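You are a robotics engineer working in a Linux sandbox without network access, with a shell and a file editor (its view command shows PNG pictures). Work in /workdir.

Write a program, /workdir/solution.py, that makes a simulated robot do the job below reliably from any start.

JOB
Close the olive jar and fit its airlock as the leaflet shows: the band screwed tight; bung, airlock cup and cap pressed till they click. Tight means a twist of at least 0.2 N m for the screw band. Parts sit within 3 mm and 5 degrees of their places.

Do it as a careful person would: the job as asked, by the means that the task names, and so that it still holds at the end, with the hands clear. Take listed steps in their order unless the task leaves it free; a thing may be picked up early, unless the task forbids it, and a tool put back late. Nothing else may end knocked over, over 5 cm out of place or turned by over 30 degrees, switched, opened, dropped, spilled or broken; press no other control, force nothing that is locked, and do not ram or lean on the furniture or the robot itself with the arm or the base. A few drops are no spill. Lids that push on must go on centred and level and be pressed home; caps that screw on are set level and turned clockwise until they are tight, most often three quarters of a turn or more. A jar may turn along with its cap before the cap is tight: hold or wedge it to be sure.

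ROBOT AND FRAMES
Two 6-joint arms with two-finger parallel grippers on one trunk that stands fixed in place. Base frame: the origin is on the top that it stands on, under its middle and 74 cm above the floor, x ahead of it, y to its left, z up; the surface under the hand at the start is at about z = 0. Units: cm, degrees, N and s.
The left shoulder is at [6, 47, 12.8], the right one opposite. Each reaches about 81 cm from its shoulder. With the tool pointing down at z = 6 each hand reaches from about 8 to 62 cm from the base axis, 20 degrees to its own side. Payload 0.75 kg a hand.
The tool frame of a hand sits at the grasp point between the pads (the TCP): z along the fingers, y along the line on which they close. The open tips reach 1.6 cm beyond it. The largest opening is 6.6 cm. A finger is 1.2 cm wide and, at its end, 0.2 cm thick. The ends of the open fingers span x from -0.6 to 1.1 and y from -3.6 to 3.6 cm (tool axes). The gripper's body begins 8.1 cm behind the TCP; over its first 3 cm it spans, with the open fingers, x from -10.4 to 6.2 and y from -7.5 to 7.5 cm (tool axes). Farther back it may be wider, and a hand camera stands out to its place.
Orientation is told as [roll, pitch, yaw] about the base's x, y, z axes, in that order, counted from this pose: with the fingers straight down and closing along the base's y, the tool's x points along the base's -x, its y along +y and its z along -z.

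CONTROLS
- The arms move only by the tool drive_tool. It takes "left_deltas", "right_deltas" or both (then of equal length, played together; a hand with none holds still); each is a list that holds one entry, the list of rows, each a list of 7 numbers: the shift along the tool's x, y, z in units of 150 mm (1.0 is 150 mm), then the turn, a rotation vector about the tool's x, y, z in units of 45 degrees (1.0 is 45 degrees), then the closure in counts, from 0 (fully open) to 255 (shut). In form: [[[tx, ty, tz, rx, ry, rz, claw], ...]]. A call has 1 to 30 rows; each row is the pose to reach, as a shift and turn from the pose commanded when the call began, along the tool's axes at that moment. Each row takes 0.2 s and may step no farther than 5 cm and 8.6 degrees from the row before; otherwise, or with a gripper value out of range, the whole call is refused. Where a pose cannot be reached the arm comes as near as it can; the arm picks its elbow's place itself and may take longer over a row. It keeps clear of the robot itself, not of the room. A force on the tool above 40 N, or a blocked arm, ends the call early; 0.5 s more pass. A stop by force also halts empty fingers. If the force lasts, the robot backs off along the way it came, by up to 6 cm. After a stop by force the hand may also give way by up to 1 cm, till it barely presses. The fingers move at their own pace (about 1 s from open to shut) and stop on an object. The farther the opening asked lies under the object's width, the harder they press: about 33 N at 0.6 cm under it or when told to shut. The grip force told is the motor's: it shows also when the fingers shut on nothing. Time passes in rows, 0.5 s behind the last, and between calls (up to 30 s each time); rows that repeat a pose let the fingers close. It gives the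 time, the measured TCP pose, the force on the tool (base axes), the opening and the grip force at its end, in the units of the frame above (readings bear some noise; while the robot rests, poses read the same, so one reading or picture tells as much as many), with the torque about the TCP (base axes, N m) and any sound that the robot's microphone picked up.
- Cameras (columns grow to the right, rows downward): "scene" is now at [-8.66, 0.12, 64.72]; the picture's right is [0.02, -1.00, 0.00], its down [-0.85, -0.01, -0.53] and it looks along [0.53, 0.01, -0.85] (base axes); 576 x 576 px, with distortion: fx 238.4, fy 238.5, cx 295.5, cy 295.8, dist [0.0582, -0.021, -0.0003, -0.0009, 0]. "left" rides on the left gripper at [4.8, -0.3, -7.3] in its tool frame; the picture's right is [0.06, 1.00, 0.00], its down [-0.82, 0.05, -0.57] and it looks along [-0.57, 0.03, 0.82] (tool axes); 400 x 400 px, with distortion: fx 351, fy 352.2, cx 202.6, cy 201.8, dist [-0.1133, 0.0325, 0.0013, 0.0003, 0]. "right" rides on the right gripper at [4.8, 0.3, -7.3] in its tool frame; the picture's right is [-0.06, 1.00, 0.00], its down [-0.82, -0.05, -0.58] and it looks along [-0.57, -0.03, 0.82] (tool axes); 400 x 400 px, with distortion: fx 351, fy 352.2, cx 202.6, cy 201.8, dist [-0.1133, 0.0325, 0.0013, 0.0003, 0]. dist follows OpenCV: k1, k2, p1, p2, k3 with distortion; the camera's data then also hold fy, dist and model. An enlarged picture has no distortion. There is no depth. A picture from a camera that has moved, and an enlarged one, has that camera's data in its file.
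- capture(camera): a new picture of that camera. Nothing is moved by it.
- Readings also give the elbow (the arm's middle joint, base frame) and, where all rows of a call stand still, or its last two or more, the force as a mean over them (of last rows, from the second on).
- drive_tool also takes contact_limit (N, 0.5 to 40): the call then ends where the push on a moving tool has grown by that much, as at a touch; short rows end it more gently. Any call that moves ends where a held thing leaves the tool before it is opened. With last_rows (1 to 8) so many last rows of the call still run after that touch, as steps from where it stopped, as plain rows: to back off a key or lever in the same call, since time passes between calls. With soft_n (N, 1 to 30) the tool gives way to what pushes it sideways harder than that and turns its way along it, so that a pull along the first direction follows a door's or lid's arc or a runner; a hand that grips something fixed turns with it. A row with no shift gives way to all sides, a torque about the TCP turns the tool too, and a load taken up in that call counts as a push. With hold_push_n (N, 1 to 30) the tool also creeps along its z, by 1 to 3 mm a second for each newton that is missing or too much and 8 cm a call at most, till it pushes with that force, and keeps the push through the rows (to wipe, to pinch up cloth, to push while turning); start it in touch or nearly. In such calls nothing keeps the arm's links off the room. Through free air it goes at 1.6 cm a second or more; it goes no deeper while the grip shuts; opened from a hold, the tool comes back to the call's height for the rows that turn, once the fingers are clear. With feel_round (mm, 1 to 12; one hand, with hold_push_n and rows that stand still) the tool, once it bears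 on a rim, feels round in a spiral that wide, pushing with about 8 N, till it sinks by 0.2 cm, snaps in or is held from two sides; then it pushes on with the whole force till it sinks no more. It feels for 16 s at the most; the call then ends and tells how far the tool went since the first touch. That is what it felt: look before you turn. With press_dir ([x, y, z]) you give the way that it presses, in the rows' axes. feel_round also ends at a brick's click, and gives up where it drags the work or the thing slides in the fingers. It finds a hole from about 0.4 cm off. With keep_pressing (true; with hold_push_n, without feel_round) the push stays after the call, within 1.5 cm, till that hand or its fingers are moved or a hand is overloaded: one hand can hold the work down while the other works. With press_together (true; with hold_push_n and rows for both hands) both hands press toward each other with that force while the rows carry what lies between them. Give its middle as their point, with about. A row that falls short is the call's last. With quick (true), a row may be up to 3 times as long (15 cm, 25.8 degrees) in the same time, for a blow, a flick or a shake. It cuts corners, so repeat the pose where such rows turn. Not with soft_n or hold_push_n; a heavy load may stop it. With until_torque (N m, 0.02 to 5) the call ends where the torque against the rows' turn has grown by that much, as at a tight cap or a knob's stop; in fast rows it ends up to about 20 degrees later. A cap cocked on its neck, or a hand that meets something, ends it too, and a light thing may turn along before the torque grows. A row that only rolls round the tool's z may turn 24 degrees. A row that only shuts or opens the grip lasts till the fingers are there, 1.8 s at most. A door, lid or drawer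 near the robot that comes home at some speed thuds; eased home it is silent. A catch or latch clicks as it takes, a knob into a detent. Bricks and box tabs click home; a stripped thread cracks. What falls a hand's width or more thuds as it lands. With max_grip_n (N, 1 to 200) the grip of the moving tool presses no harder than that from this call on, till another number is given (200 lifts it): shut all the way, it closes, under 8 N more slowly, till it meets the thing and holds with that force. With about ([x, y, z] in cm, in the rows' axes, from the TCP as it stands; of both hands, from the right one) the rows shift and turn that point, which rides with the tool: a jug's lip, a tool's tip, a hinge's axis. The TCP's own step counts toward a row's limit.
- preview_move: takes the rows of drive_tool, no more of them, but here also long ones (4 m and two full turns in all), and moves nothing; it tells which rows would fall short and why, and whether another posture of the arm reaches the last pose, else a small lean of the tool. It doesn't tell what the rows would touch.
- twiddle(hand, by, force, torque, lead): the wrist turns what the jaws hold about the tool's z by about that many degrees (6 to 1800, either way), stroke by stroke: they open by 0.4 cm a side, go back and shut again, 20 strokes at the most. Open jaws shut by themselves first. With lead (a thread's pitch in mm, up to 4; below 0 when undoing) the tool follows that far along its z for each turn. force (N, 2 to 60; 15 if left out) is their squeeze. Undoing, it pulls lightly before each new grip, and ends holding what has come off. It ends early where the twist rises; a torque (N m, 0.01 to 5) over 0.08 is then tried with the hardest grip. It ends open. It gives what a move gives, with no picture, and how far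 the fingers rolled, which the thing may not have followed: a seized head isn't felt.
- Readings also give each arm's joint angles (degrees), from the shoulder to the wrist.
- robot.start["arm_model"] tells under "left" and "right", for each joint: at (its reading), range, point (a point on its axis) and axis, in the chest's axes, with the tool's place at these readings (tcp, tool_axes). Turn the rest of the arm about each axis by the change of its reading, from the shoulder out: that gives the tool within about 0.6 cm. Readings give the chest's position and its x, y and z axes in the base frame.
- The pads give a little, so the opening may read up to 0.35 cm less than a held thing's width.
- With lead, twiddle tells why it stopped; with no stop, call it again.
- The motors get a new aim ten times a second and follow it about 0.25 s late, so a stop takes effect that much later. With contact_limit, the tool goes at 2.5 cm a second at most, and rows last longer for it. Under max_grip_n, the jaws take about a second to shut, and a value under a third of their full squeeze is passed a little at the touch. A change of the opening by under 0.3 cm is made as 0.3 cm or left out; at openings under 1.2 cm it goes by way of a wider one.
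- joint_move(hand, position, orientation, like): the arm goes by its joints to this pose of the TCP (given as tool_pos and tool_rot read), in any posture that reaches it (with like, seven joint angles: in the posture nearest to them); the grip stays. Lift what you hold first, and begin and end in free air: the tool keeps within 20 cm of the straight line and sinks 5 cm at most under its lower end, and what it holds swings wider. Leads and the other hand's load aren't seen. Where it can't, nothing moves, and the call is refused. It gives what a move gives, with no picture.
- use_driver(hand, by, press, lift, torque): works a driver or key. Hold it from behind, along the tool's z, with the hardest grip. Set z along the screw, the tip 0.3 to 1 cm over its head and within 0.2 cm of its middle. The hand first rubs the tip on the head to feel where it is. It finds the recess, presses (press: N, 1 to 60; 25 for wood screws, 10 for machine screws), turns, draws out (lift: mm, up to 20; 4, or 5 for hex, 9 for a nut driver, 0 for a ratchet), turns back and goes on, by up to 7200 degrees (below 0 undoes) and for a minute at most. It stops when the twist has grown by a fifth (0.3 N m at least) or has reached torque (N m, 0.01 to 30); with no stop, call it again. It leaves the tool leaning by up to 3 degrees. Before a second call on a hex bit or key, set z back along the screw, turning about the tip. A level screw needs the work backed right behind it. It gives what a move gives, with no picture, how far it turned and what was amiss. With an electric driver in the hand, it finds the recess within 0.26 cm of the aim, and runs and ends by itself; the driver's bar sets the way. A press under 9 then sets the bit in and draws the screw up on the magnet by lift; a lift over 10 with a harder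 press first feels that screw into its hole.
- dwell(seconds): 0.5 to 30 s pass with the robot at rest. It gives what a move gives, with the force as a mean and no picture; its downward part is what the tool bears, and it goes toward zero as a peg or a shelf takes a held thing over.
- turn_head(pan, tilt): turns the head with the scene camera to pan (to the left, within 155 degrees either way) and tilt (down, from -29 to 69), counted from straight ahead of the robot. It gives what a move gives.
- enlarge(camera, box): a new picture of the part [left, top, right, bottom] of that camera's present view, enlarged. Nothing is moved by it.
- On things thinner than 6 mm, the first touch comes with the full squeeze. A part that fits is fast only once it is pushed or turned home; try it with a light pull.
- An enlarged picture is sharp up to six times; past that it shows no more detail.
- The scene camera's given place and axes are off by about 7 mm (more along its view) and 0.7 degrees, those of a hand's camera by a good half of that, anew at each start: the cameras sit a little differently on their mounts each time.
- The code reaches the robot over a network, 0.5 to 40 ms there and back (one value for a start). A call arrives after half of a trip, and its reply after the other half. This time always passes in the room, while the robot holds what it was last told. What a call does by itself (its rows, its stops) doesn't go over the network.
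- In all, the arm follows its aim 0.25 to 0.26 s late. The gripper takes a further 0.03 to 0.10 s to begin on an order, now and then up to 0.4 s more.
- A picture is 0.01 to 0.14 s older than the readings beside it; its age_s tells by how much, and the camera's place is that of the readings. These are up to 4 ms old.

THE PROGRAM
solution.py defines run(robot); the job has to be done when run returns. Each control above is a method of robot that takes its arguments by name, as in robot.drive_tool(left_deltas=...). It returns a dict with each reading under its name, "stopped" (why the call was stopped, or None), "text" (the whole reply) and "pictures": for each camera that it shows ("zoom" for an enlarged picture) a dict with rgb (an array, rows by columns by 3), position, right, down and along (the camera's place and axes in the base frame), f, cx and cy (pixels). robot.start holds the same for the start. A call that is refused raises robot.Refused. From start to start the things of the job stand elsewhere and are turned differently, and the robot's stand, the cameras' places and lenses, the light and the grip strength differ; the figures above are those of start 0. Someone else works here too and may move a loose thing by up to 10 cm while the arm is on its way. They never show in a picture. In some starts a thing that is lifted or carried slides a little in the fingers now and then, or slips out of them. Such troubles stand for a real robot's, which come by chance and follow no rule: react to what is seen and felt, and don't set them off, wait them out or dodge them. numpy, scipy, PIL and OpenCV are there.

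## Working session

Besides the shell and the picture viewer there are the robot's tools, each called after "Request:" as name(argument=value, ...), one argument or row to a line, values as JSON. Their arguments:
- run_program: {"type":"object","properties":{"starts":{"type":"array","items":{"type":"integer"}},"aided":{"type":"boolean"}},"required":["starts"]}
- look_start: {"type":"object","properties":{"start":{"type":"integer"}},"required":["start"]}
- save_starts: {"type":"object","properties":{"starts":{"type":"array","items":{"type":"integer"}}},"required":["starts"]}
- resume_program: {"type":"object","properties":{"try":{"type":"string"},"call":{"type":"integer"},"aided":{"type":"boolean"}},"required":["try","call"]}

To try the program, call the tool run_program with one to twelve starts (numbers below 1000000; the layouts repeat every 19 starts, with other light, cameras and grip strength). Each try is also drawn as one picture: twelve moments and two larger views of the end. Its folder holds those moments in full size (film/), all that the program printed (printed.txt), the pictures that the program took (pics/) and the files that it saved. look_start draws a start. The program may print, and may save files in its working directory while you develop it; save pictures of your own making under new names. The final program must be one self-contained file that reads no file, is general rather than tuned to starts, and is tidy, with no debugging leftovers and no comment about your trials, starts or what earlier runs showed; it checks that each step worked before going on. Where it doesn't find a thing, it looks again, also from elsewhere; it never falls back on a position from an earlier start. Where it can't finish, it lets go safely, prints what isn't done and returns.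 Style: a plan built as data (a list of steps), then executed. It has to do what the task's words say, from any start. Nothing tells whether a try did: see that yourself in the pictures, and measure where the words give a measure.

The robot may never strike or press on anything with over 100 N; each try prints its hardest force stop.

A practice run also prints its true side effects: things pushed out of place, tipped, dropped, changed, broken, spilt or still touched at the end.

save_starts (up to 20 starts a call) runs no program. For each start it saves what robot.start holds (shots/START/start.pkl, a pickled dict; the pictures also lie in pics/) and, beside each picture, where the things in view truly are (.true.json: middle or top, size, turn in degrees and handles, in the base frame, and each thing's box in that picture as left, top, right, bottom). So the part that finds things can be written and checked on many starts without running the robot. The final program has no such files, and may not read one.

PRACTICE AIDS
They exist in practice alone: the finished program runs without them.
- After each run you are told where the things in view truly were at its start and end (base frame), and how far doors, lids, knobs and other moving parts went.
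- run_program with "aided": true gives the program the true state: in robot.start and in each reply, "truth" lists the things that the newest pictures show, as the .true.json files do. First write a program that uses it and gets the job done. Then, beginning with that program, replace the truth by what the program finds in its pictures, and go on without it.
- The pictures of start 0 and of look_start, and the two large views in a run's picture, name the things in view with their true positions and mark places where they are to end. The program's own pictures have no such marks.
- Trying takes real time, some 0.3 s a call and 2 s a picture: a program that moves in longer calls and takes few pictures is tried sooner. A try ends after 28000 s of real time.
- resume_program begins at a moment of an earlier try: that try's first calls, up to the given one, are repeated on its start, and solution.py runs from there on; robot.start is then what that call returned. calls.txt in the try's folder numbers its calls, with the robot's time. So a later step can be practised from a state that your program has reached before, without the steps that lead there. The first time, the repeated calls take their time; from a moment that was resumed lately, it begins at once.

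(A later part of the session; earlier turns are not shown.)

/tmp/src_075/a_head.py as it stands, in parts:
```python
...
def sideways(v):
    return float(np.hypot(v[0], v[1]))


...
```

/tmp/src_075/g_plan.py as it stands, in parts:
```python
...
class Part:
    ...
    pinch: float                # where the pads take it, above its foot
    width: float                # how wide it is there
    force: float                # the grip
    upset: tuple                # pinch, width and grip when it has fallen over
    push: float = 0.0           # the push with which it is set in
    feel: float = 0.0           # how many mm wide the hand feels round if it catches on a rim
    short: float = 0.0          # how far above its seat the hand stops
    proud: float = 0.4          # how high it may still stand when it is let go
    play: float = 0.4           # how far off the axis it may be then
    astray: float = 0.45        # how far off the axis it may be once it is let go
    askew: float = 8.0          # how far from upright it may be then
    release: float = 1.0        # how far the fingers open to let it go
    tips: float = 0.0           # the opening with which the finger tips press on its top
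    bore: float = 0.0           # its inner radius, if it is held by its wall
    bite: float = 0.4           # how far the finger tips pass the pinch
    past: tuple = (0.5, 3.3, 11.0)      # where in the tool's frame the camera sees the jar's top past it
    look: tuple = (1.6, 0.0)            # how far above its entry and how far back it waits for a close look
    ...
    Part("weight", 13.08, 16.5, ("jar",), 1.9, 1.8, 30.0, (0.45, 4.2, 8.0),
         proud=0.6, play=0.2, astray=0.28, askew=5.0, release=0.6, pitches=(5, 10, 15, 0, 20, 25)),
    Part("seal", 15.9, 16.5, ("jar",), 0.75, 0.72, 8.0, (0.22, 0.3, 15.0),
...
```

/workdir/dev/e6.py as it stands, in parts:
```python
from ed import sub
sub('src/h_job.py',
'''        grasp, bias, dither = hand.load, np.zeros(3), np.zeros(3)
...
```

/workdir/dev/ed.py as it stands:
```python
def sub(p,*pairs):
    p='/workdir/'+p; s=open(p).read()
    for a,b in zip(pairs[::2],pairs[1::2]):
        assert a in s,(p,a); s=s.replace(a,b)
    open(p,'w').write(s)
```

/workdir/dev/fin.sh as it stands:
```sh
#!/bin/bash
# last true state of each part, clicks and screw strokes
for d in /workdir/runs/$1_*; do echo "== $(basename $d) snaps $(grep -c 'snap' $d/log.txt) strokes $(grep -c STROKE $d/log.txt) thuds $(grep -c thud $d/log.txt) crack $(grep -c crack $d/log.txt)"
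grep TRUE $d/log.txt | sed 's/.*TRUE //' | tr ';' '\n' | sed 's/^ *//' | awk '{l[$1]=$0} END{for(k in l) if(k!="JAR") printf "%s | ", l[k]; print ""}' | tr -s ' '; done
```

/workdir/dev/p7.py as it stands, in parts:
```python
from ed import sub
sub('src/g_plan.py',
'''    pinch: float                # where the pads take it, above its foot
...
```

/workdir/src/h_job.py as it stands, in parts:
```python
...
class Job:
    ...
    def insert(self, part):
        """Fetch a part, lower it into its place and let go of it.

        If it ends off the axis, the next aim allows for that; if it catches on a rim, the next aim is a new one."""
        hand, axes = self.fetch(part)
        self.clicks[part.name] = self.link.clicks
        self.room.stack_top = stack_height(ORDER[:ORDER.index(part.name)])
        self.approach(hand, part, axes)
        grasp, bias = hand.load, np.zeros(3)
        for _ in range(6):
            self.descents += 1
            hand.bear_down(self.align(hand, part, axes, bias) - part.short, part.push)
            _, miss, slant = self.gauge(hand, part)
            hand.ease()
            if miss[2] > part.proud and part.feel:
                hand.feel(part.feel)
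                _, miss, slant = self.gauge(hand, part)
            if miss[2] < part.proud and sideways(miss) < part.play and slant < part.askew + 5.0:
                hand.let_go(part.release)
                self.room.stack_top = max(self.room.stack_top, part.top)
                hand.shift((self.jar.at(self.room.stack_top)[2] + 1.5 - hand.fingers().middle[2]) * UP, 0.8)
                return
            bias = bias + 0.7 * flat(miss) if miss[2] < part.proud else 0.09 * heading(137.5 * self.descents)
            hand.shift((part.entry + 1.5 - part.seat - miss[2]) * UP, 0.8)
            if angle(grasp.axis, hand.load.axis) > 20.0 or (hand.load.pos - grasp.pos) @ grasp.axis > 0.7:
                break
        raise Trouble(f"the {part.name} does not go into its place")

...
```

```bash
cd /workdir && cat >> dev/wst.py <<'E'
print()
for k in (0,12,13,7,4,1):
  for r in rows:
    if int(r[0].split('start')[1])%19==k: print(k,r[0],'gauge',r[2],'true0',r[3],'final',r[4],'drift',r[4]-(r[2]+r[3])/2,'slide',r[5])
E
python3 dev/wst.py | tail -44
```

```text
0 runs/051_start38 gauge [-0.01  0.02] true0 [ 0.  -0.1] final [-0.1   0.07] drift [-0.1   0.11] slide [ 0.  -0.2]
0 runs/052_start57 gauge [ 0.04 -0.01] true0 [ 0.  -0.1] final [0.  0.2] drift [-0.02  0.26] slide [ 0.1 -0.2]
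0 runs/054_start76 gauge [-0.09 -0.05] true0 [-0.1 -0.1] final [0.  0.2] drift [0.1  0.28] slide [ 0.2 -1.8]
0 runs/054_start95 gauge [ 0.04 -0.08] true0 [ 0.  -0.1] final [-0.1  0.3] drift [-0.12  0.39] slide [0. 0.]
0 runs/071_start19 gauge [-0.11 -0.06] true0 [-0.2 -0.2] final [-0.2 -0.1] drift [-0.05  0.03] slide [ 0.1 -0.2]
0 runs/071_start304 gauge [0.01 0.02] true0 [0.  0.1] final [ 0.2 -0.1] drift [ 0.2  -0.16] slide [0.  0.1]
0 runs/072_start114 gauge [-0.02 -0.01] true0 [ 0.  -0.1] final [-0.2  0.1] drift [-0.19  0.16] slide [ 0.1 -0.3]
0 runs/072_start133 gauge [-0.01 -0.03] true0 [-0.1 -0.1] final [0.   0.07] drift [0.06 0.13] slide [-0.1  0. ]
0 runs/079_start418 gauge [-0.1  -0.04] true0 [-0.2 -0.1] final [-0.13  0.2 ] drift [0.02 0.27] slide [ 0.4 -0.7]
12 runs/052_start50 gauge [-0.05  0.1 ] true0 [0.  0.1] final [-0.1  0.2] drift [-0.08  0.1 ] slide [ 0.  -0.2]
12 runs/067_start69 gauge [ 0.04 -0.06] true0 [0. 0.] final [-0.1  0.1] drift [-0.12  0.13] slide [ 0.1 -0.4]
12 runs/068_start88 gauge [-0.06 -0.06] true0 [0. 0.] final [-0.13  0.1 ] drift [-0.1   0.13] slide [ 0.1 -0.2]
12 runs/074_start107 gauge [ 0.   -0.09] true0 [ 0.  -0.1] final [-0.1   0.07] drift [-0.1   0.16] slide [ 0.1 -0.4]
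12 runs/077_start411 gauge [ 0.02 -0.12] true0 [ 0.  -0.1] final [0.  0.1] drift [-0.01  0.21] slide [ 0.  -0.3]
13 runs/054_start51 gauge [-0.  0.] true0 [-0.1  0.1] final [ 0.1 -0.1] drift [ 0.15 -0.15] slide [-0.2  0.1]
13 runs/054_start70 gauge [ 0.02 -0.07] true0 [0. 0.] final [-0.1 -0.1] drift [-0.11 -0.07] slide [-0.2  0. ]
13 runs/054_start89 gauge [ 0.05 -0.2 ] true0 [ 0.  -0.1] final [-0.07 -0.2 ] drift [-0.09 -0.05] slide [-0.3  0. ]
13 runs/066_start165 gauge [ 0.05 -0.1 ] true0 [0. 0.] final [-0.1 -0.1] drift [-0.13 -0.05] slide [-0.1  0. ]
13 runs/071_start165 gauge [ 0.05 -0.1 ] true0 [ 0.  -0.1] final [-0.1 -0.1] drift [-0.13 -0.  ] slide [-0.1  0. ]
13 runs/072_start108 gauge [ 0.14 -0.2 ] true0 [ 0.1 -0.1] final [ 0.1 -0.2] drift [-0.02 -0.05] slide [-0.4  0. ]
13 runs/074_start146 gauge [-0.1   0.13] true0 [-0.1  0.2] final [-0.1  0.2] drift [-0.    0.04] slide [-0.8  0. ]
13 runs/079_start412 gauge [ 0.13 -0.07] true0 [0. 0.] final [0. 0.] drift [-0.07  0.04] slide [-1.1  1. ]
7 runs/051_start45 gauge [ 0.04 -0.03] true0 [0. 0.] final [ 0.2 -0.1] drift [ 0.18 -0.09] slide [-0.1  0. ]
7 runs/054_start64 gauge [-0.05  0.04] true0 [-0.1  0.1] final [-0.1   0.03] drift [-0.03 -0.04] slide [0.  0.1]
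7 runs/054_start83 gauge [ 0.06 -0.06] true0 [0.1 0. ] final [ 0.1 -0.1] drift [ 0.02 -0.07] slide [0.  0.1]
7 runs/071_start311 gauge [ 0.13 -0.1 ] true0 [ 0.1 -0.1] final [0. 0.] drift [-0.12  0.1 ] slide [-0.1 -0.1]
7 runs/071_start45 gauge [ 0.   -0.11] true0 [ 0.  -0.1] final [0.2 0. ] drift [0.2  0.11] slide [0. 0.]
7 runs/072_start102 gauge [-0.02  0.06] true0 [-0.1  0.1] final [-0.1  0. ] drift [-0.04 -0.08] slide [0.  0.1]
7 runs/072_start121 gauge [-0.03 -0.07] true0 [-0.1 -0.1] final [-0.1  0. ] drift [-0.04  0.09] slide [-0.1 -0.1]
7 runs/077_start406 gauge [-0.07 -0.01] true0 [-0.1  0. ] final [-0.1  0. ] drift [-0.02  0.01] slide [-0.1 -0.1]
4 runs/051_start42 gauge [ 0.08 -0.2 ] true0 [ 0.1 -0.1] final [ 0.1 -0.2] drift [ 0.01 -0.05] slide [0.  0.1]
4 runs/052_start61 gauge [0.01 0.09] true0 [0.  0.1] final [0.  0.1] drift [-0.01  0.01] slide [0.  0.1]
4 runs/066_start156 gauge [-0.09 -0.04] true0 [-0.1  0. ] final [-0.2  0. ] drift [-0.11  0.02] slide [0.  0.1]
4 runs/068_start80 gauge [-0.01 -0.02] true0 [0. 0.] final [-0.1  0.1] drift [-0.1   0.11] slide [0.  0.1]
4 runs/072_start99 gauge [-0.11  0.11] true0 [-0.1  0.2] final [-0.2  0.1] drift [-0.1  -0.05] slide [-0.1  0.1]
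4 runs/077_start403 gauge [ 0.05 -0.09] true0 [0.1 0. ] final [0. 0.] drift [-0.08  0.04] slide [0.  0.1]
4 runs/078_start403 gauge [-0.13 -0.01] true0 [-0.1  0. ] final [0.17 0.  ] drift [0.28 0.01] slide [-0.1  0.1]
4 runs/079_start422 gauge [-0.13  0.06] true0 [-0.1  0.1] final [-0.2  0.1] drift [-0.09  0.02] slide [-0.1  0.1]
1 runs/051_start39 gauge [-0.13  0.15] true0 [-0.2  0.1] final [-0.2  0. ] drift [-0.04 -0.12] slide [-0.4  0.4]
1 runs/052_start58 gauge [-0.05  0.12] true0 [-0.1  0.2] final [0.   0.17] drift [0.08 0.01] slide [-0.8  0.5]
1 runs/067_start77 gauge [-0.12  0.11] true0 [-0.2  0.1] final [0.  0.2] drift [0.16 0.1 ] slide [-1.3  1.4]
1 runs/072_start96 gauge [-0.05  0.15] true0 [-0.1  0.1] final [0.  0.1] drift [ 0.08 -0.02] slide [-0.7  0.4]
1 runs/077_start400 gauge [-0.    0.03] true0 [-0.1  0. ] final [0. 0.] drift [ 0.05 -0.01] slide [-0.7  0.6]
1 runs/079_start419 gauge [-0.15  0.12] true0 [-0.2  0.1] final [-0.1  0. ] drift [ 0.07 -0.11] slide [-0.6  1.1]
```

```bash
cd /workdir && grep -n -B22 -A14 "TROUBLE the left arm stopped" runs/079_start421/log.txt | cut -c1-250 | head -70; sed -n 72,90p runs/079_start421/calls.txt | cut -c1-250
```

```text
59-[63 113]   fit#33 weight moved [-0.01 -0.01 -0.03] turn [-0.1   0.04  0.  ] at [30.13  1.67 18.22] sup 0.95 fill 0.91 
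60-[63 113]   fit#34 jar moved [-0.02  0.02  0.01] turn [-0.05 -0.04  0.  ] at [30.18  1.7   0.24] sup 0.90 fill 0.99 rel [-0.04 -0.05  0.  ]
61-[66 119]    TRUE weight [-0.1  0.1 18.3] tilt 1
62-[66 119]   fit#35 weight moved [0.01 0.01 0.01] turn [ 0.08 -0.01  0.  ] at [30.15  1.66 17.24] sup 0.93 fill 0.90 
63-[66 119]   fit#36 jar moved [ 0.02 -0.02  0.01] turn [ 0.   -0.01  0.  ] at [30.19  1.7   0.24] sup 0.89 fill 0.99 rel [-0.04 -0.04  0.  ]
64-[67 122] bear 3.91 0.0 went [ 0.04 -0.08 -3.34] F [1.5, 1.0, 7.7]
65-[68 122]    TRUE weight [ 0.  0. 15.] tilt 1
66-[68 122]   fit#37 weight moved [-0.01 -0.04 -0.01] turn [-0.08 -0.01 -0.  ] at [30.2   1.53 13.89] sup 0.84 fill 0.72 rel [-0.1   0.28 -0.  ]
67-[68 122]   fit#38 jar moved [-0.08  0.06  0.1 ] turn [ 0.07 -0.1   0.  ] at [30.13  1.78  0.35] sup 0.61 fill 0.99 rel [ 0.08 -0.24  0.  ]
68-[68 122] GAUGE weight held [ 0.01 -0.17  0.57] slant 0.6 sup 0.84 w 1.65
69-[71 126] in_place weight
70-[71 126] come_over weight
71-[73 128]    TRUE weight [ 0.  -0.2 14.4] tilt 0
72-[73 128]   fit#39 weight moved [ 0.08 -0.25 -0.03] turn [ 0.66  0.11 -0.  ] at [30.26  1.47 13.29] sup 0.86 fill 0.86 rel [-0.05  0.08 -0.  ]
73-[73 128]   fit#40 jar moved [-0.02  0.    0.01] turn [-0.2  -0.11  0.  ] at [30.21  1.65  0.25] sup 0.82 fill 0.99 rel [ 0.08 -0.22  0.  ]
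74-[73 128] GAUGE weight free [ 0.07 -0.2   0.  ] slant 0.9 sup 0.86 w 2.26
75-[73 128] put seal
76-[73 128] take left seal
77-[75 135]   fit#41 seal moved [ 0.25 -0.45  0.25] turn [ 0.42  0.33 -0.  ] at [18.78 23.94  0.25] sup 0.96 fill 0.98 
78-[77 137]   fit#42 seal moved [-0.03  0.13 -0.06] turn [-0.03  0.18 -0.  ] at [18.79 24.02  0.22] sup 0.98 fill 0.95 
79-[79 141] STOP stopped in row 1 (left hand): the force on the tool passed its limit at 40 N (the readings are from after the stop); the commanded pose is now the measured one
80-[79 141] TEXT stops so far: 1, the hardest at 40 N
81:[79 141] TROUBLE the left arm stopped in row 1 (left hand): the force on the tool passed its limit at 40 N (the readings are from after the stop); the commanded pose is now the measured one
82-[79 141] start_afresh 1
83-[80 142] TEXT stops so far: 1, the hardest at 40 N
84-[81 143] TEXT stops so far: 1, the hardest at 40 N
85-[82 144] TEXT stops so far: 1, the hardest at 40 N
86-[83 147] TEXT stops so far: 1, the hardest at 40 N
87-[87 147] SURVEY jar[30.34  1.69]s0:0.88 bung[ 22.94 -28.75]s0:0.99 float[17.69  3.23]s0:0.99 cup[  7.19 -15.92]s90:0.97 cap[ 23.26 -21.84]s0:0.95 lid[10.6   8.56]s0:0.94 band[22.57 35.83]s0:0.94 seal[18.56 24.47]s0:0.92 fix 156
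88-[87 147] put seal
89-[87 147] take left seal
90-[88 168] TEXT stops so far: 1, the hardest at 40 N
91-[89 168]   fit#46 seal moved [ 0.33 -0.46  0.28] turn [ 0.06 -0.21  0.  ] at [18.89 24.01  0.28] sup 0.96 fill 0.99 
92-[90 170] TEXT stops so far: 1, the hardest at 40 N
93-[91 170]   fit#47 seal moved [-0.03  0.1  -0.05] turn [-0.11  0.19 -0.  ] at [18.83 24.11  0.23] sup 0.99 fill 0.95 
94-[92 172] TEXT stops so far: 1, the hardest at 40 N
95-[93 172]   fit#48 seal moved [ 0.03 -0.02 -0.01] turn [-0.02  0.01 -0.  ] at [18.87 24.1   0.21] sup 0.99 fill 0.95 
72 128.3 s drive_tool
73 128.3 s enlarge
74 135.1 s drive_tool
75 135.1 s enlarge
76 137.4 s drive_tool
77 137.4 s enlarge
78 138.6 s drive_tool
79 140.7 s drive_tool
80 142.2 s drive_tool
81 142.9 s drive_tool
82 144.0 s drive_tool
83 147.2 s drive_tool
84 147.2 s capture
85 147.3 s enlarge
86 147.3 s enlarge
87 147.4 s enlarge
88 168.0 s drive_tool
89 168.0 s enlarge
90 170.3 s drive_tool
```

```bash
cd /workdir && cat src/f_room.py; cat runs/079_start421/printed.txt; ls runs/079_start421/film runs/079_start421/pics | head -60
```

```text
# ---------------------------------------------------------------- the room

def block(*spans):
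    """Points that fill a box."""
    lines = [np.linspace(low, high, int((high - low) / 3.0) + 2) for low, high in spans]
    return np.stack(np.meshgrid(*lines), -1).reshape(-1, 3)


GRIPPER_BODY = np.vstack([block((-3.5, 3.5), (-7.5, 7.5), (-13.5, -8.1)), block((-10.4, -4), (-2.5, 2.5), (-13, -8.1)),
                          block((3, 6.4), (-1.6, 1.6), (-11, -6.5)), block((-3, 3), (-3.5, 3.5), (-23, -15))])
SAFE = 2.2


class Room:
    """What stands on the table; obstacles are upright columns, as rows of x, y, radius and top."""

    def __init__(self, hands):
        self.things, self.fixtures, self.stack_top = {}, np.zeros((0, 4)), SHAPES["jar"].height
        self.in_vain = []               # where hands have gone for a part since one was last taken
        self.robot = np.array([(0, 0, 6, 3), (0, 0, 2.8, 70)]
                              + [(*hand.shoulder[:2], *size) for hand in hands for size in ((10, 2), (8, 20))])

    def on_table(self, point, radius):
        """Whether a thing of that radius can stand there."""
        apart = np.linalg.norm(self.robot[:, :2] - point[:2], axis=1) - self.robot[:, 2]
        return bool(apart.min() > radius and -8.0 < point[0] < 66.0 and abs(point[1]) < 68.0)

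    def plausible(self, body):
        """Whether a part can lie there: on the table, and not where hands have gone for it in vain again and again."""
        visits = sum(sideways(body.middle - place) < 2.0 for place in self.in_vain)
        return self.on_table(body.middle, -2.0) and visits < 3

    def columns(self, without, caution):
        rows = []
        for name, body in self.things.items():
            if name in without:
                continue
            if name == "jar":
                rows += [(*body.pos[:2], *size) for size in ((5.75, 12.5), (4.6, 14.2), (3.0, self.stack_top))]
            else:
                low, high = body.span
                top = np.ptp(body.hull()[:, 2]) if body.loose else body.hull()[:, 2].max()
                rows += [(*body.at(z)[:2], body.radius, top) for z in (low + 0.5, (low + high) / 2, high - 0.5)]
        return np.vstack([self.robot + (0, 0, caution, 0), self.fixtures, np.reshape(rows, (-1, 4))])

    def gaps(self, points, without=(), caution=0.0):
        """The distance from each point to the nearest obstacle."""
        columns = self.columns(without, caution)
        aside = np.linalg.norm(points[:, None, :2] - columns[:, :2], axis=2) - columns[:, 2]
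        above = points[:, 2:] - columns[:, 3]
        return np.where((aside > 0) & (above > 0), np.hypot(aside, above), np.maximum(aside, above)).min(1)

    def clearance(self, hand, pose, opening=FULL_OPENING, touched=(), load=None, sag=0.0, margin=0.0):
        """How freely the arm stands at a pose, SAFE being just enough; the fingers may touch some things."""
        q = hand.inverse(*pose)
        if q is None:
            return -np.inf
        elbow, wrist = hand.chain(q)[:2]
        pose = (pose[0] - sag * UP, pose[1])
        body = pose[0] + GRIPPER_BODY @ pose[1].T
        fingers = Fingers(*pose, opening)
        ends = [fingers.corner(side, x, 1, back) for side in (1, -1) for x in (1, -1) for back in (0, 1.5, 3, 5, 7)]
        if load is not None:
            ends += list(pose[0] + load.hull() @ pose[1].T)
        things = min(self.gaps(body, (), hand.caution).min(), self.gaps(np.array(ends), touched).min() + 1.5,
                     self.gaps(np.linspace(elbow, wrist, 8)).min() - 3.5)
        return min(things - margin, 2 * body[:, 2].min() - 0.6)

    def route(self, hand, goal):
        """A free way for the hand: up, over by its joints, if need be drawn in to its shoulder, and down."""
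        def freedom(poses, sag=0.0):
            return min(self.clearance(hand, pose, hand.opening, load=hand.load, sag=sag) for pose in poses)

        best, most = None, -np.inf
        for drawn, level in product((0.0, 7.0), (10.0, 16.0, 22.0, 27.0, 32.0, 37.0)):
            ends = [hand.reaching(pos + max(level - pos[2], 0.0) * UP, axes) for pos, axes in (hand.pose, goal)]
            via = [(pos + drawn * unit(flat(hand.shoulder - pos)), axes) for pos, axes in ends]
            stops = [hand.inverse(*pose) for pose in (ends[0], *via, ends[1])]
            if any(q is None for q in stops):
                continue
            joints = np.vstack([np.linspace(a, b, int(max(abs(b - a)) / 1.5) + 2) for a, b in zip(stops, stops[1:])])
            over = [ends[0], *thinned([hand.forward(q) for q in joints]), ends[1]]
            up, down = line(hand.pose, ends[0], 3.0), line(ends[1], goal, 3.0)
            rising = freedom(up)
            free = min(freedom(over, 3.5), freedom(down), SAFE if rising >= freedom([hand.pose]) - 0.3 else rising)
            if free > most + 0.1 * drawn:
                best, most = up + over + down, free
            if most > SAFE - 0.5:
                break
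        if most < 0.0:
            raise Trouble(f"there is no free way for the {hand.side} arm")
        return best


def thinned(poses):
    """As few of the poses as the robot's longest step allows."""
    kept = [poses[0]]
    for pose, (pos, axes) in zip(poses[1:], poses[2:]):
        if np.linalg.norm(pos - kept[-1][0]) > 4.2 or np.linalg.norm(turn_vector(axes @ kept[-1][1].T)) > 8.0:
            kept.append(pose)
    return kept[1:] + poses[-1:]

put seal: the left arm stopped in row 1 (left hand): the force on the tool passed its limit at 40 N (the readings are from after the stop); the commanded pose is now the measured one
put bung: the bung is not where it was expected
put cap: the right arm does not reach its goal
done
runs/079_start421/film:
00_0s.png
01_45s.png
02_83s.png
03_124s.png
04_187s.png
05_261s.png
06_383s.png
07_524s.png
08_733s.png
09_859s.png
10_1006s.png
11_1119s.png

runs/079_start421/pics:
000_left.json
000_left.png
000_right.json
000_right.png
000_scene.json
000_scene.png
004_scene.json
004_scene.png
005_zoom.json
005_zoom.png
006_zoom.json
006_zoom.png
007_zoom.json
007_zoom.png
008_left.json
008_left.png
010_right.json
010_right.png
013_zoom.json
013_zoom.png
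015_zoom.json
015_zoom.png
017_zoom.json
017_zoom.png
020_zoom.json
020_zoom.png
022_zoom.json
022_zoom.png
027_zoom.json
027_zoom.png
029_zoom.json
029_zoom.png
032_zoom.json
032_zoom.png
041_zoom.json
041_zoom.png
045_zoom.json
045_zoom.png
047_zoom.json
047_zoom.png
055_zoom.json
055_zoom.png
057_zoom.json
057_zoom.png
060_zoom.json
```

```bash
cd /workdir && cp -r src /tmp/src_079 && cat > /tmp/e1.py <<'E'
from ed import sub
sub('src/h_job.py', """        for _ in range(6):
            self.descents += 1""", """        for play in part.play * np.linspace(1.0, 1.5, 6):
            self.descents += 1""")
sub('src/h_job.py', "sideways(miss) < part.play and slant", "sideways(miss) < play and slant")
sub('src/g_plan.py', "play=0.2, astray=0.28,", "play=0.14, astray=0.24,")
sub('src/g_plan.py', "# how far off the axis it may be then", "# how far off the axis it may be then; later descents are allowed more")
E
PYTHONPATH=dev python3 /tmp/e1.py && diff -r /tmp/src_079 src; dev/mk.sh full.py && cat dev/full.py
```

```text
diff -r /tmp/src_079/g_plan.py src/g_plan.py
20c20
<     play: float = 0.4           # how far off the axis it may be then
---
>     play: float = 0.4           # how far off the axis it may be then; later descents are allowed more
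58c58
<          proud=0.6, play=0.2, astray=0.28, askew=5.0, release=0.6, pitches=(5, 10, 15, 0, 20, 25)),
---
>          proud=0.6, play=0.14, astray=0.24, askew=5.0, release=0.6, pitches=(5, 10, 15, 0, 20, 25)),
diff -r /tmp/src_079/h_job.py src/h_job.py
491c491
<         for _ in range(6):
---
>         for play in part.play * np.linspace(1.0, 1.5, 6):
499c499
<             if miss[2] < part.proud and sideways(miss) < part.play and slant < part.askew + 5.0:
---
>             if miss[2] < part.proud and sideways(miss) < play and slant < part.askew + 5.0:
_run=run
def run(robot):
    try: _run(robot)
    except Exception: pr(traceback.format_exc()); print(traceback.format_exc()[-300:])
    finally: dump()
```

Request:
run_program(
  starts=[424,425,426,427,428,429,430,431,432,433,434,437],
  aided=true,
)

```text
start 424: the program ran to its end; ended at 755 s after 386 calls; force stops 0; side effects: none; picture: runs/080_start424/film.png
truly, at the start (base frame, cm): olive jar middle [23.5, 3.2, 8.3], turned -113.0 degrees; stoneware weight middle [42.1, 39.9, 1.3], turned -113.0 degrees; rubber seal middle [11.3, 26.7, 0.4], turned -106.0 degrees; lid with a hole middle [32.7, 18.8, 1.1], turned 166.0 degrees; airlock float middle [41.6, -31.8, 1.7], turned -125.0 degrees; screw band middle [32.8, 35.4, 0.9], turned 73.0 degrees; rubber bung middle [11.9, 10.2, 1.3], turned -87.0 degrees; airlock cup middle [43.9, -12.2, 1.8], turned -148.0 degrees; airlock cap middle [38.1, -1.0, 0.6], turned -75.0 degrees; airlock holder middle [35.5, -11.0, 1.1], turned -90.0 degrees; leaflet middle [63.7, 22.3, 13.3], turned -81.0 degrees
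truly, at the end (base frame, cm): olive jar middle [23.6, 3.3, 8.3], turned -113.0 degrees; stoneware weight middle [23.6, 3.2, 14.4], turned 178.0 degrees; lid with a hole middle [23.7, 3.3, 17.2], turned 158.0 degrees; screw band middle [23.6, 3.3, 16.2], turned -152.0 degrees; rubber bung middle [23.7, 3.3, 18.4], turned -179.0 degrees; airlock cup middle [23.7, 3.3, 21.4], turned -110.0 degrees; airlock cap middle [23.7, 3.3, 24.6], turned -133.0 degrees; airlock holder middle [35.5, -11.0, 1.1], turned -90.0 degrees
put weight: the weight is not where it was expected
done

start 425: the program ran to its end; ended at 973 s after 496 calls; force stops 0; side effects: none; picture: runs/080_start425/film.png
truly, at the start (base frame, cm): olive jar middle [40.8, 3.8, 8.3], turned -9.0 degrees; stoneware weight middle [11.8, 16.8, 1.3], turned -127.0 degrees; rubber seal middle [29.4, 24.8, 0.4], turned 34.0 degrees; lid with a hole middle [33.9, 16.0, 1.1], turned 100.0 degrees; airlock float middle [39.1, -27.2, 1.7], turned 174.0 degrees; screw band middle [43.1, 31.6, 0.9], turned -55.0 degrees; rubber bung middle [25.8, -26.7, 1.3], turned 147.0 degrees; airlock cup middle [13.2, -20.2, 1.8], turned 118.0 degrees; airlock cap middle [14.7, -2.7, 0.6], turned -83.0 degrees; airlock holder middle [35.5, -11.0, 1.1], turned -90.0 degrees; leaflet middle [62.9, 25.3, 13.3], turned -98.0 degrees
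truly, at the end (base frame, cm): olive jar middle [38.9, 6.2, 8.3], turned -17.0 degrees; stoneware weight middle [38.9, 6.2, 14.4], turned -91.0 degrees; rubber seal middle [38.9, 6.1, 16.3], turned 29.0 degrees; lid with a hole middle [38.9, 6.1, 17.2], turned 152.0 degrees; screw band middle [38.9, 6.2, 16.2], turned -61.0 degrees; rubber bung middle [38.9, 6.1, 18.4], turned -160.0 degrees; airlock cup middle [38.9, 6.1, 21.4], turned -111.0 degrees; airlock cap middle [38.9, 6.1, 24.6], turned -36.0 degrees; leaflet middle [62.9, 25.3, 13.3], turned -98.0 degrees
put weight: the weight is not where it was expected
done

start 426: the program ran to its end; ended at 863 s after 447 calls; force stops 0; side effects: none; picture: runs/080_start426/film.png
truly, at the start (base frame, cm): olive jar middle [27.6, -8.0, 8.3], turned -98.0 degrees; stoneware weight middle [12.9, 2.6, 1.3], turned 97.0 degrees; rubber seal middle [38.6, 0.2, 0.4], turned -93.0 degrees; lid with a hole middle [14.3, 29.9, 1.1], turned -12.0 degrees; airlock float middle [26.2, -34.2, 1.7], turned 27.0 degrees; screw band middle [38.4, 15.5, 0.9], turned 5.0 degrees; rubber bung middle [37.5, -32.8, 1.3], turned 27.0 degrees; airlock cup middle [45.3, -8.3, 1.8], turned 167.0 degrees; airlock cap middle [18.8, -21.5, 0.6], turned -34.0 degrees; airlock holder middle [35.5, -21.0, 1.1], turned -90.0 degrees
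truly, at the end (base frame, cm): olive jar middle [27.5, -8.1, 8.3], turned -98.0 degrees; stoneware weight middle [27.5, -8.1, 14.4], turned 77.0 degrees; lid with a hole middle [27.6, -8.0, 17.2], turned 125.0 degrees; screw band middle [27.5, -8.1, 16.2], turned -89.0 degrees; rubber bung middle [27.6, -8.0, 18.4], turned 63.0 degrees; airlock cup middle [27.6, -8.0, 21.4], turned 132.0 degrees; airlock cap middle [27.6, -8.0, 24.6], turned -62.0 degrees; airlock holder middle [35.5, -21.0, 1.1], turned -90.0 degrees
put band: the band is not where it was expected
put cup: the right hand has lost what it held
done

start 427: the program ran to its end; ended at 788 s after 441 calls; force stops 0; side effects: none; picture: runs/080_start427/film.png
truly, at the start (base frame, cm): olive jar middle [30.5, 10.1, 8.3], turned 67.0 degrees; stoneware weight middle [7.1, 28.3, 1.3], turned -146.0 degrees; rubber seal middle [37.9, 44.1, 0.4], turned 174.0 degrees; lid with a hole middle [36.5, 34.3, 1.1], turned -101.0 degrees; airlock float middle [41.1, 2.3, 1.7], turned 166.0 degrees; screw band middle [21.4, 31.7, 0.9], turned -154.0 degrees; rubber bung middle [37.7, 21.2, 1.3], turned -176.0 degrees; airlock cup middle [19.3, -6.1, 1.8], turned 166.0 degrees; airlock cap middle [30.0, -27.2, 0.6], turned -10.0 degrees; leaflet middle [59.9, 38.5, 13.3], turned -97.0 degrees; airlock holder middle [30.5, -6.0, 1.1], turned -90.0 degrees
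truly, at the end (base frame, cm): olive jar middle [30.0, 10.7, 8.3], turned 59.0 degrees; stoneware weight middle [29.9, 10.9, 14.4], turned -154.0 degrees; rubber seal middle [29.9, 10.7, 16.3], turned 113.0 degrees; lid with a hole middle [29.9, 10.8, 17.2], turned -160.0 degrees; screw band middle [30.0, 10.7, 16.2], turned -17.0 degrees; rubber bung middle [29.9, 10.8, 18.4], turned -152.0 degrees; airlock cup middle [29.9, 10.8, 21.4], turned -111.0 degrees; airlock cap middle [29.9, 10.8, 24.6], turned 45.0 degrees; leaflet middle [59.9, 38.5, 13.3], turned -97.0 degrees
done

start 428: the program ran to its end; ended at 743 s after 398 calls; force stops 0; side effects: none; picture: runs/080_start428/film.png
truly, at the start (base frame, cm): olive jar middle [19.6, -4.5, 8.3], turned -38.0 degrees; stoneware weight middle [31.6, 6.3, 1.3], turned 93.0 degrees; rubber seal middle [37.8, -15.8, 0.4], turned 16.0 degrees; lid with a hole middle [7.3, -17.9, 1.1], turned 111.0 degrees; airlock float middle [32.7, -35.2, 1.7], turned 37.0 degrees; screw band middle [20.3, 24.1, 0.9], turned -84.0 degrees; rubber bung middle [13.8, -28.1, 1.3], turned -131.0 degrees; airlock cup middle [1.9, -32.0, 1.8], turned -53.0 degrees; airlock cap middle [24.1, -30.6, 0.6], turned 20.0 degrees; airlock holder middle [25.5, -21.0, 1.1], turned -90.0 degrees; leaflet middle [53.0, 23.1, 13.3], turned -83.0 degrees
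truly, at the end (base frame, cm): olive jar middle [19.5, -4.6, 8.3], turned -37.0 degrees; lid with a hole middle [19.5, -4.7, 17.2], turned 95.0 degrees; screw band middle [19.5, -4.6, 16.2], turned -73.0 degrees; rubber bung middle [19.5, -4.7, 18.4], turned 94.0 degrees; airlock cup middle [19.5, -4.7, 21.4], turned -123.0 degrees; airlock cap middle [19.5, -4.7, 24.6], turned 53.0 degrees; airlock holder middle [25.5, -21.0, 1.1], turned -90.0 degrees; leaflet middle [53.0, 23.1, 13.3], turned -83.0 degrees
put lid: the lid does not lie in its place
done

start 429: the program ran to its end; ended at 1074 s after 568 calls; force stops 0; side effects: none; picture: runs/080_start429/film.png
truly, at the start (base frame, cm): olive jar middle [27.9, -6.1, 8.3], turned -101.0 degrees; stoneware weight middle [14.6, -19.1, 1.3], turned -106.0 degrees; rubber seal middle [27.0, 30.2, 0.4], turned -1.0 degrees; lid with a hole middle [39.1, 15.8, 1.1], turned 92.0 degrees; airlock float middle [7.2, -20.1, 1.7], turned 162.0 degrees; screw band middle [40.0, -2.3, 0.9], turned -165.0 degrees; rubber bung middle [53.2, -34.3, 1.3], turned 44.0 degrees; airlock cup middle [48.6, -15.4, 1.8], turned -63.0 degrees; airlock cap middle [22.1, -27.8, 0.6], turned -99.0 degrees; airlock holder middle [35.5, -21.0, 1.1], turned -90.0 degrees; leaflet middle [63.7, 19.7, 13.3], turned -99.0 degrees
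truly, at the end (base frame, cm): olive jar middle [27.8, -6.3, 8.3], turned -102.0 degrees; rubber seal middle [27.8, -6.2, 16.3], turned -8.0 degrees; lid with a hole middle [27.8, -6.2, 17.2], turned 70.0 degrees; screw band middle [27.8, -6.3, 16.2], turned 180.0 degrees; rubber bung middle [27.8, -6.2, 18.4], turned 86.0 degrees; airlock cup middle [27.8, -6.2, 21.4], turned -81.0 degrees; airlock cap middle [27.8, -6.2, 24.6], turned -88.0 degrees; airlock holder middle [35.5, -21.0, 1.1], turned -90.0 degrees
flatten seal: the left arm does not reach its goal
done

start 430: the program ran to its end; ended at 783 s after 438 calls; force stops 0; side effects: none; picture: runs/080_start430/film.png
truly, at the start (base frame, cm): olive jar middle [17.8, -7.1, 8.3], turned 103.0 degrees; stoneware weight middle [37.3, 16.2, 1.3], turned 114.0 degrees; rubber seal middle [19.3, 27.6, 0.4], turned -94.0 degrees; lid with a hole middle [24.3, 7.6, 1.1], turned 14.0 degrees; airlock float middle [24.6, -32.5, 1.7], turned -137.0 degrees; screw band middle [32.4, 28.3, 0.9], turned -179.0 degrees; rubber bung middle [29.8, 17.8, 1.3], turned 160.0 degrees; airlock cup middle [46.5, -13.2, 1.8], turned -154.0 degrees; airlock cap middle [43.2, -2.9, 0.6], turned 141.0 degrees; airlock holder middle [35.5, -11.0, 1.1], turned -90.0 degrees; leaflet middle [61.5, 22.4, 13.3], turned -84.0 degrees
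truly, at the end (base frame, cm): olive jar middle [17.8, -7.4, 8.3], turned 101.0 degrees; stoneware weight middle [17.8, -7.3, 14.4], turned 82.0 degrees; lid with a hole middle [17.8, -7.5, 17.2], turned 5.0 degrees; screw band middle [17.8, -7.4, 16.2], turned 150.0 degrees; rubber bung middle [17.8, -7.5, 18.4], turned 117.0 degrees; airlock cup middle [17.8, -7.5, 21.4], turned -15.0 degrees; airlock cap middle [17.8, -7.5, 24.6], turned 169.0 degrees
done

start 431: the program ran to its end; ended at 901 s after 455 calls; force stops 0; side effects: none; picture: runs/080_start431/film.png
truly, at the start (base frame, cm): olive jar middle [41.7, 5.1, 8.3], turned 17.0 degrees; stoneware weight middle [19.9, -7.4, 1.3], turned 83.0 degrees; rubber seal middle [41.8, 19.4, 0.4], turned -33.0 degrees; lid with a hole middle [26.1, 1.3, 1.1], turned 16.0 degrees; airlock float middle [35.9, -22.2, 1.7], turned -161.0 degrees; screw band middle [31.1, 40.0, 0.9], turned -33.0 degrees; rubber bung middle [54.0, -20.7, 1.3], turned -98.0 degrees; airlock cup middle [26.4, 15.6, 1.8], turned 99.0 degrees; airlock cap middle [16.1, -23.5, 0.6], turned -17.0 degrees; airlock holder middle [35.5, -11.0, 1.1], turned -90.0 degrees; leaflet middle [61.6, 30.4, 13.3], turned -92.0 degrees
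truly, at the end (base frame, cm): olive jar middle [44.3, 8.7, 8.3], turned 13.0 degrees; stoneware weight middle [44.3, 8.7, 14.4], turned 111.0 degrees; rubber seal middle [44.3, 8.6, 16.3], turned -90.0 degrees; lid with a hole middle [44.2, 8.7, 17.2], turned 21.0 degrees; screw band middle [44.3, 8.7, 16.2], turned -56.0 degrees; rubber bung middle [44.2, 8.7, 18.4], turned -155.0 degrees; airlock cup middle [44.2, 8.7, 21.4], turned 111.0 degrees; airlock cap middle [44.2, 8.7, 24.6], turned 20.0 degrees; leaflet middle [61.6, 30.4, 13.3], turned -92.0 degrees
put seal: the seal is not where it was expected
done

start 432: the program ran to its end; ended at 808 s after 444 calls; force stops 0; side effects: none; picture: runs/080_start432/film.png
truly, at the start (base frame, cm): olive jar middle [21.8, 5.1, 8.3], turned -43.0 degrees; stoneware weight middle [43.2, 28.3, 1.3], turned -103.0 degrees; rubber seal middle [4.0, 32.7, 0.4], turned 42.0 degrees; lid with a hole middle [8.6, 10.5, 1.1], turned 178.0 degrees; airlock float middle [27.5, -23.7, 1.7], turned 172.0 degrees; screw band middle [43.7, 12.1, 0.9], turned 83.0 degrees; rubber bung middle [35.5, 0.1, 1.3], turned -24.0 degrees; airlock cup middle [48.6, -7.1, 1.8], turned 79.0 degrees; airlock cap middle [14.0, -16.6, 0.6], turned 103.0 degrees; airlock holder middle [30.5, -11.0, 1.1], turned -90.0 degrees; leaflet middle [60.6, 23.7, 13.3], turned -87.0 degrees
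truly, at the end (base frame, cm): olive jar middle [21.8, 5.1, 8.3], turned -43.0 degrees; stoneware weight middle [21.7, 5.1, 14.4], turned -84.0 degrees; lid with a hole middle [21.8, 5.1, 17.2], turned 177.0 degrees; screw band middle [21.8, 5.1, 16.2], turned -99.0 degrees; rubber bung middle [21.8, 5.1, 18.4], turned -42.0 degrees; airlock cup middle [21.8, 5.1, 21.4], turned -96.0 degrees; airlock cap middle [21.8, 5.1, 24.6], turned 117.0 degrees; leaflet middle [60.6, 23.7, 13.3], turned -87.0 degrees
done

start 433: the program ran to its end; ended at 701 s after 378 calls; force stops 0; side effects: none; picture: runs/080_start433/film.png
truly, at the start (base frame, cm): olive jar middle [30.4, -3.0, 8.3], turned -150.0 degrees; stoneware weight middle [17.9, 6.8, 1.3], turned 53.0 degrees; rubber seal middle [31.3, 9.9, 0.4], turned -83.0 degrees; lid with a hole middle [48.5, -15.5, 1.1], turned 140.0 degrees; airlock float middle [19.7, -14.2, 1.7], turned -104.0 degrees; screw band middle [15.2, 19.0, 0.9], turned 57.0 degrees; rubber bung middle [42.8, 6.6, 1.3], turned 146.0 degrees; airlock cup middle [28.8, -42.5, 1.8], turned -51.0 degrees; airlock cap middle [12.4, -11.8, 0.6], turned 42.0 degrees; airlock holder middle [35.5, -21.0, 1.1], turned -90.0 degrees; leaflet middle [67.1, 17.5, 13.3], turned -83.0 degrees
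truly, at the end (base frame, cm): olive jar middle [30.4, -3.0, 8.3], turned -150.0 degrees; lid with a hole middle [30.4, -3.2, 17.2], turned 164.0 degrees; screw band middle [30.4, -3.0, 16.2], turned 79.0 degrees; rubber bung middle [30.4, -3.2, 18.4], turned 161.0 degrees; airlock cup middle [30.4, -3.2, 21.4], turned -144.0 degrees; airlock cap middle [30.4, -3.2, 24.6], turned 19.0 degrees; airlock holder middle [35.5, -21.0, 1.1], turned -90.0 degrees
done

start 434: the program ran to its end; ended at 831 s after 430 calls; force stops 0; side effects: none; picture: runs/080_start434/film.png
truly, at the start (base frame, cm): olive jar middle [25.4, 5.1, 8.3], turned -68.0 degrees; stoneware weight middle [9.1, -7.2, 1.3], turned 123.0 degrees; rubber seal middle [21.9, 27.1, 0.4], turned -94.0 degrees; lid with a hole middle [39.3, 4.2, 1.1], turned 176.0 degrees; airlock float middle [26.3, -7.4, 1.7], turned -73.0 degrees; screw band middle [32.9, 35.1, 0.9], turned -68.0 degrees; rubber bung middle [9.8, 4.2, 1.3], turned 146.0 degrees; airlock cup middle [18.8, -18.3, 1.8], turned 115.0 degrees; airlock cap middle [28.9, -39.8, 0.6], turned -92.0 degrees; airlock holder middle [30.5, -16.0, 1.1], turned -90.0 degrees; leaflet middle [58.8, 28.1, 13.3], turned -81.0 degrees
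truly, at the end (base frame, cm): olive jar middle [25.3, 5.2, 8.3], turned -70.0 degrees; stoneware weight middle [25.3, 5.4, 14.4], turned -126.0 degrees; rubber seal middle [25.3, 5.2, 16.3], turned -95.0 degrees; lid with a hole middle [25.3, 5.3, 17.2], turned -125.0 degrees; airlock float middle [25.3, 5.3, 22.1], turned 112.0 degrees; screw band middle [25.3, 5.2, 16.2], turned 78.0 degrees; rubber bung middle [25.3, 5.3, 18.4], turned -177.0 degrees; airlock cup middle [25.3, 5.3, 21.4], turned -159.0 degrees; airlock cap middle [25.3, 5.3, 24.6], turned 110.0 degrees; leaflet middle [58.8, 28.1, 13.3], turned -81.0 degrees; airlock holder middle [30.5, -16.0, 1.1], turned -90.0 degrees
put seal: the seal is not where it was expected
done

start 437: the program ran to its end; ended at 950 s after 486 calls; force stops 0; side effects: none; picture: runs/080_start437/film.png
truly, at the start (base frame, cm): olive jar middle [35.8, -1.9, 8.3], turned -153.0 degrees; stoneware weight middle [14.0, -5.2, 1.3], turned -83.0 degrees; rubber seal middle [15.7, 34.1, 0.4], turned 129.0 degrees; lid with a hole middle [29.0, 13.6, 1.1], turned -144.0 degrees; airlock float middle [21.8, 1.8, 1.7], turned -37.0 degrees; screw band middle [36.6, 23.0, 0.9], turned -67.0 degrees; rubber bung middle [25.8, -24.7, 1.3], turned -91.0 degrees; airlock cup middle [19.2, -13.6, 1.8], turned -100.0 degrees; airlock cap middle [26.1, -31.3, 0.6], turned 84.0 degrees; airlock holder middle [30.5, -16.0, 1.1], turned -90.0 degrees; leaflet middle [55.2, 33.4, 13.3], turned -97.0 degrees
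truly, at the end (base frame, cm): olive jar middle [33.3, -1.9, 8.3], turned -160.0 degrees; stoneware weight middle [33.2, -1.8, 14.4], turned -110.0 degrees; lid with a hole middle [33.4, -1.9, 17.2], turned -139.0 degrees; screw band middle [33.3, -1.9, 16.2], turned 106.0 degrees; rubber bung middle [33.4, -1.9, 18.4], turned -86.0 degrees; airlock cup middle [33.4, -1.9, 21.4], turned -94.0 degrees; airlock cap middle [33.4, -1.9, 24.6], turned -31.0 degrees; leaflet middle [55.2, 33.4, 13.3], turned -97.0 degrees; airlock holder middle [30.5, -16.0, 1.1], turned -90.0 degrees
put cup: the right arm does not reach its goal
put float: there is no free way for the right arm
done
```

```bash
cd /workdir && dev/fin.sh 080 | cut -c1-300; for d in runs/080_*; do echo "$d: $(grep -c 'GAUGE weight held' $d/log.txt) $(grep 'GAUGE weight free' $d/log.txt | tail -1 | cut -c1-80)"; done; grep -h -E "TROUBLE|thud" runs/080_*/log.txt | cut -c1-160
```

```text
== 080_start424 snaps 3 strokes 7 thuds 0 crack 0
bung [ 0.1 0. 18.4] tilt 0 | cap [ 0.1 0.1 24.7] tilt 0 | weight [ 0. -0.1 14.4] tilt 0 | lid [ 0.1 0. 17.2] tilt 0 | cup [ 0.1 0. 21.4] tilt 0 | band [ 0. 0. 16.2] tilt 0 yaw -152.0 | seal [ 0. 0. 16.3] tilt 0 | float [ 0.1 0. 22.1] tilt 0 | 
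== 080_start425 snaps 3 strokes 8 thuds 0 crack 0
bung [ 0. -0.1 18.4] tilt 0 | cap [ 0. -0.1 24.7] tilt 0 | weight [ 0. 0. 14.4] tilt 0 | lid [ 0. -0.1 17.2] tilt 0 | cup [ 0. -0.1 21.4] tilt 0 | band [ 0. 0. 16.2] tilt 0 yaw -61.0 | seal [ 0. -0.1 16.3] tilt 0 | float [ 0. 0. 22.1] tilt 0 | 
== 080_start426 snaps 3 strokes 7 thuds 0 crack 0
bung [ 0.1 0.1 18.4] tilt 0 | cap [ 0. 0. 24.7] tilt 0 | weight [ 0. 0. 14.4] tilt 0 | lid [ 0.1 0.1 17.2] tilt 0 | cup [ 0.1 0.1 21.4] tilt 0 | band [ 0. 0. 16.2] tilt 0 yaw -89.0 | seal [ 0. 0. 16.3] tilt 0 | float [ 0.1 0.1 22.1] tilt 0 | 
== 080_start427 snaps 3 strokes 7 thuds 0 crack 0
bung [-0.1 0.1 18.4] tilt 0 | cap [-0.2 0.1 24.7] tilt 0 | weight [-0.1 0.2 14.4] tilt 0 | lid [-0.1 0.1 17.2] tilt 0 | cup [-0.1 0.1 21.4] tilt 0 | band [ 0. 0. 16.2] tilt 0 yaw -17.0 | seal [-0.1 0. 16.3] tilt 0 | float [-0.1 0.1 22.1] tilt 0 | 
== 080_start428 snaps 3 strokes 7 thuds 0 crack 0
bung [ 0. -0.1 18.4] tilt 0 | cap [ 0. -0.1 24.7] tilt 0 | weight [ 0. 0. 14.4] tilt 0 | lid [ 0. -0.1 17.2] tilt 0 | cup [ 0. -0.1 21.4] tilt 0 | band [ 0. 0. 16.2] tilt 0 yaw -73.0 | seal [-0.1 0. 16.3] tilt 0 | float [ 0.1 0. 22.1] tilt 0 | 
== 080_start429 snaps 3 strokes 7 thuds 0 crack 0
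bung [ 0. 0.1 18.4] tilt 0 | cap [-0.1 0.1 24.7] tilt 0 | weight [ 0. 0. 14.4] tilt 0 | lid [ 0. 0.1 17.2] tilt 0 | cup [ 0. 0.1 21.4] tilt 0 | band [ 0. 0. 16.2] tilt 0 yaw 180.0 | seal [ 0. 0.1 16.3] tilt 0 | float [ 0. 0.2 22.1] tilt 0 | 
== 080_start430 snaps 3 strokes 7 thuds 0 crack 0
bung [ 0. 0. 18.4] tilt 0 | cap [ 0. -0.1 24.7] tilt 0 | weight [ 0. 0.1 14.4] tilt 0 | lid [ 0. 0. 17.2] tilt 0 | cup [ 0. 0. 21.4] tilt 0 | band [ 0. 0. 16.2] tilt 0 yaw 150.0 | seal [-0.1 0. 16.3] tilt 0 | float [ 0. 0.1 22.1] tilt 0 | 
== 080_start431 snaps 3 strokes 8 thuds 0 crack 0
bung [-0.1 0. 18.4] tilt 0 | cap [-0.1 0. 24.7] tilt 0 | weight [ 0. 0. 14.4] tilt 0 | lid [-0.1 0. 17.2] tilt 0 | cup [-0.1 0. 21.4] tilt 0 | band [ 0. 0. 16.2] tilt 0 yaw -56.0 | seal [ 0. -0.1 16.3] tilt 0 | float [-0.1 0. 22.1] tilt 0 | 
== 080_start432 snaps 3 strokes 7 thuds 0 crack 0
bung [ 0. 0. 18.4] tilt 0 | cap [-0.1 0. 24.7] tilt 0 | weight [-0.1 0. 14.4] tilt 0 | lid [ 0. 0. 17.2] tilt 0 | cup [ 0. 0. 21.4] tilt 0 | band [ 0. 0. 16.2] tilt 0 yaw -99.0 | seal [ 0. 0.1 16.3] tilt 0 | float [ 0. -0.1 22.1] tilt 0 | 
== 080_start433 snaps 3 strokes 7 thuds 0 crack 0
bung [ 0. -0.2 18.4] tilt 0 | cap [ 0. -0.1 24.7] tilt 0 | weight [ 0. -0.1 14.4] tilt 0 | lid [ 0. -0.2 17.2] tilt 0 | cup [ 0. -0.2 21.4] tilt 0 | band [ 0. 0. 16.2] tilt 0 yaw 79.0 | seal [ 0. -0.1 16.3] tilt 0 | float [ 0. -0.1 22.1] tilt 0 | 
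== 080_start434 snaps 3 strokes 7 thuds 0 crack 0
bung [ 0. 0.1 18.4] tilt 0 | cap [-0.1 0.1 24.7] tilt 0 | weight [ 0. 0.2 14.4] tilt 0 | lid [ 0. 0.1 17.2] tilt 0 | cup [ 0. 0.1 21.4] tilt 0 | band [ 0. 0. 16.2] tilt 0 yaw 78.0 | seal [ 0. 0. 16.3] tilt 0 | float [-0.1 0. 22.1] tilt 0 | 
== 080_start437 snaps 3 strokes 8 thuds 0 crack 0
bung [ 0.1 0. 18.4] tilt 0 | cap [ 0.1 0. 24.7] tilt 0 | weight [-0.1 0.1 14.4] tilt 0 | lid [ 0.1 0. 17.2] tilt 0 | cup [ 0.1 0. 21.4] tilt 0 | band [ 0. 0. 16.2] tilt 0 yaw 106.0 | seal [ 0. -0.1 16.3] tilt 0 | float [ 0. -0.1 22.1] tilt 0 | 
runs/080_start424: 1 [66 160] GAUGE weight free [ 0.02 -0.06  0.  ] slant 0.5 sup 0.94 w 2.24
runs/080_start425: 3 [88 192] GAUGE weight free [-0.01 -0.06  0.  ] slant 0.1 sup 0.94 w 2.24
runs/080_start426: 1 [34 63] GAUGE weight free [0.04 0.03 0.  ] slant 0.4 sup 1.00 w 2.25
runs/080_start427: 1 [32 61] GAUGE weight free [-0.1  0.1  0. ] slant 3.7 sup 0.96 w 2.26
runs/080_start428: 1 [33 65] GAUGE weight free [ 0.   -0.02  0.  ] slant 0.9 sup 0.95 w 2.26
runs/080_start429: 3 [66 119] GAUGE weight free [ 0.05 -0.01  0.  ] slant 0.9 sup 1.00 w 2.25
runs/080_start430: 2 [40 78] GAUGE weight free [ 0.03 -0.07  0.  ] slant 0.3 sup 0.91 w 2.25
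runs/080_start431: 2 [48 118] GAUGE weight free [ 0.08 -0.05  0.  ] slant 1.0 sup 0.94 w 2.25
runs/080_start432: 1 [39 80] GAUGE weight free [-0.08 -0.04  0.  ] slant 0.6 sup 0.98 w 2.22
runs/080_start433: 1 [34 68] GAUGE weight free [ 0.02 -0.05  0.  ] slant 0.3 sup 0.93 w 2.26
runs/080_start434: 1 [35 79] GAUGE weight free [0.   0.14 0.  ] slant 0.5 sup 0.92 w 2.24
runs/080_start437: 1 [43 107] GAUGE weight free [-0.01 -0.1   0.  ] slant 0.7 sup 0.90 w 2.26
[12 35] TROUBLE the weight is not where it was expected
[20 70] TROUBLE the weight is not where it was expected
[105 201] TROUBLE the band is not where it was expected
[292 574] TROUBLE the right hand has lost what it held
[98 172] TROUBLE the lid does not lie in its place
[110 196] TROUBLE the left arm does not reach its goal
[52 126] TROUBLE the seal is not where it was expected
[39 88] TROUBLE the seal is not where it was expected
[327 655] TROUBLE the right arm does not reach its goal
[384 783] TROUBLE there is no free way for the right arm
```

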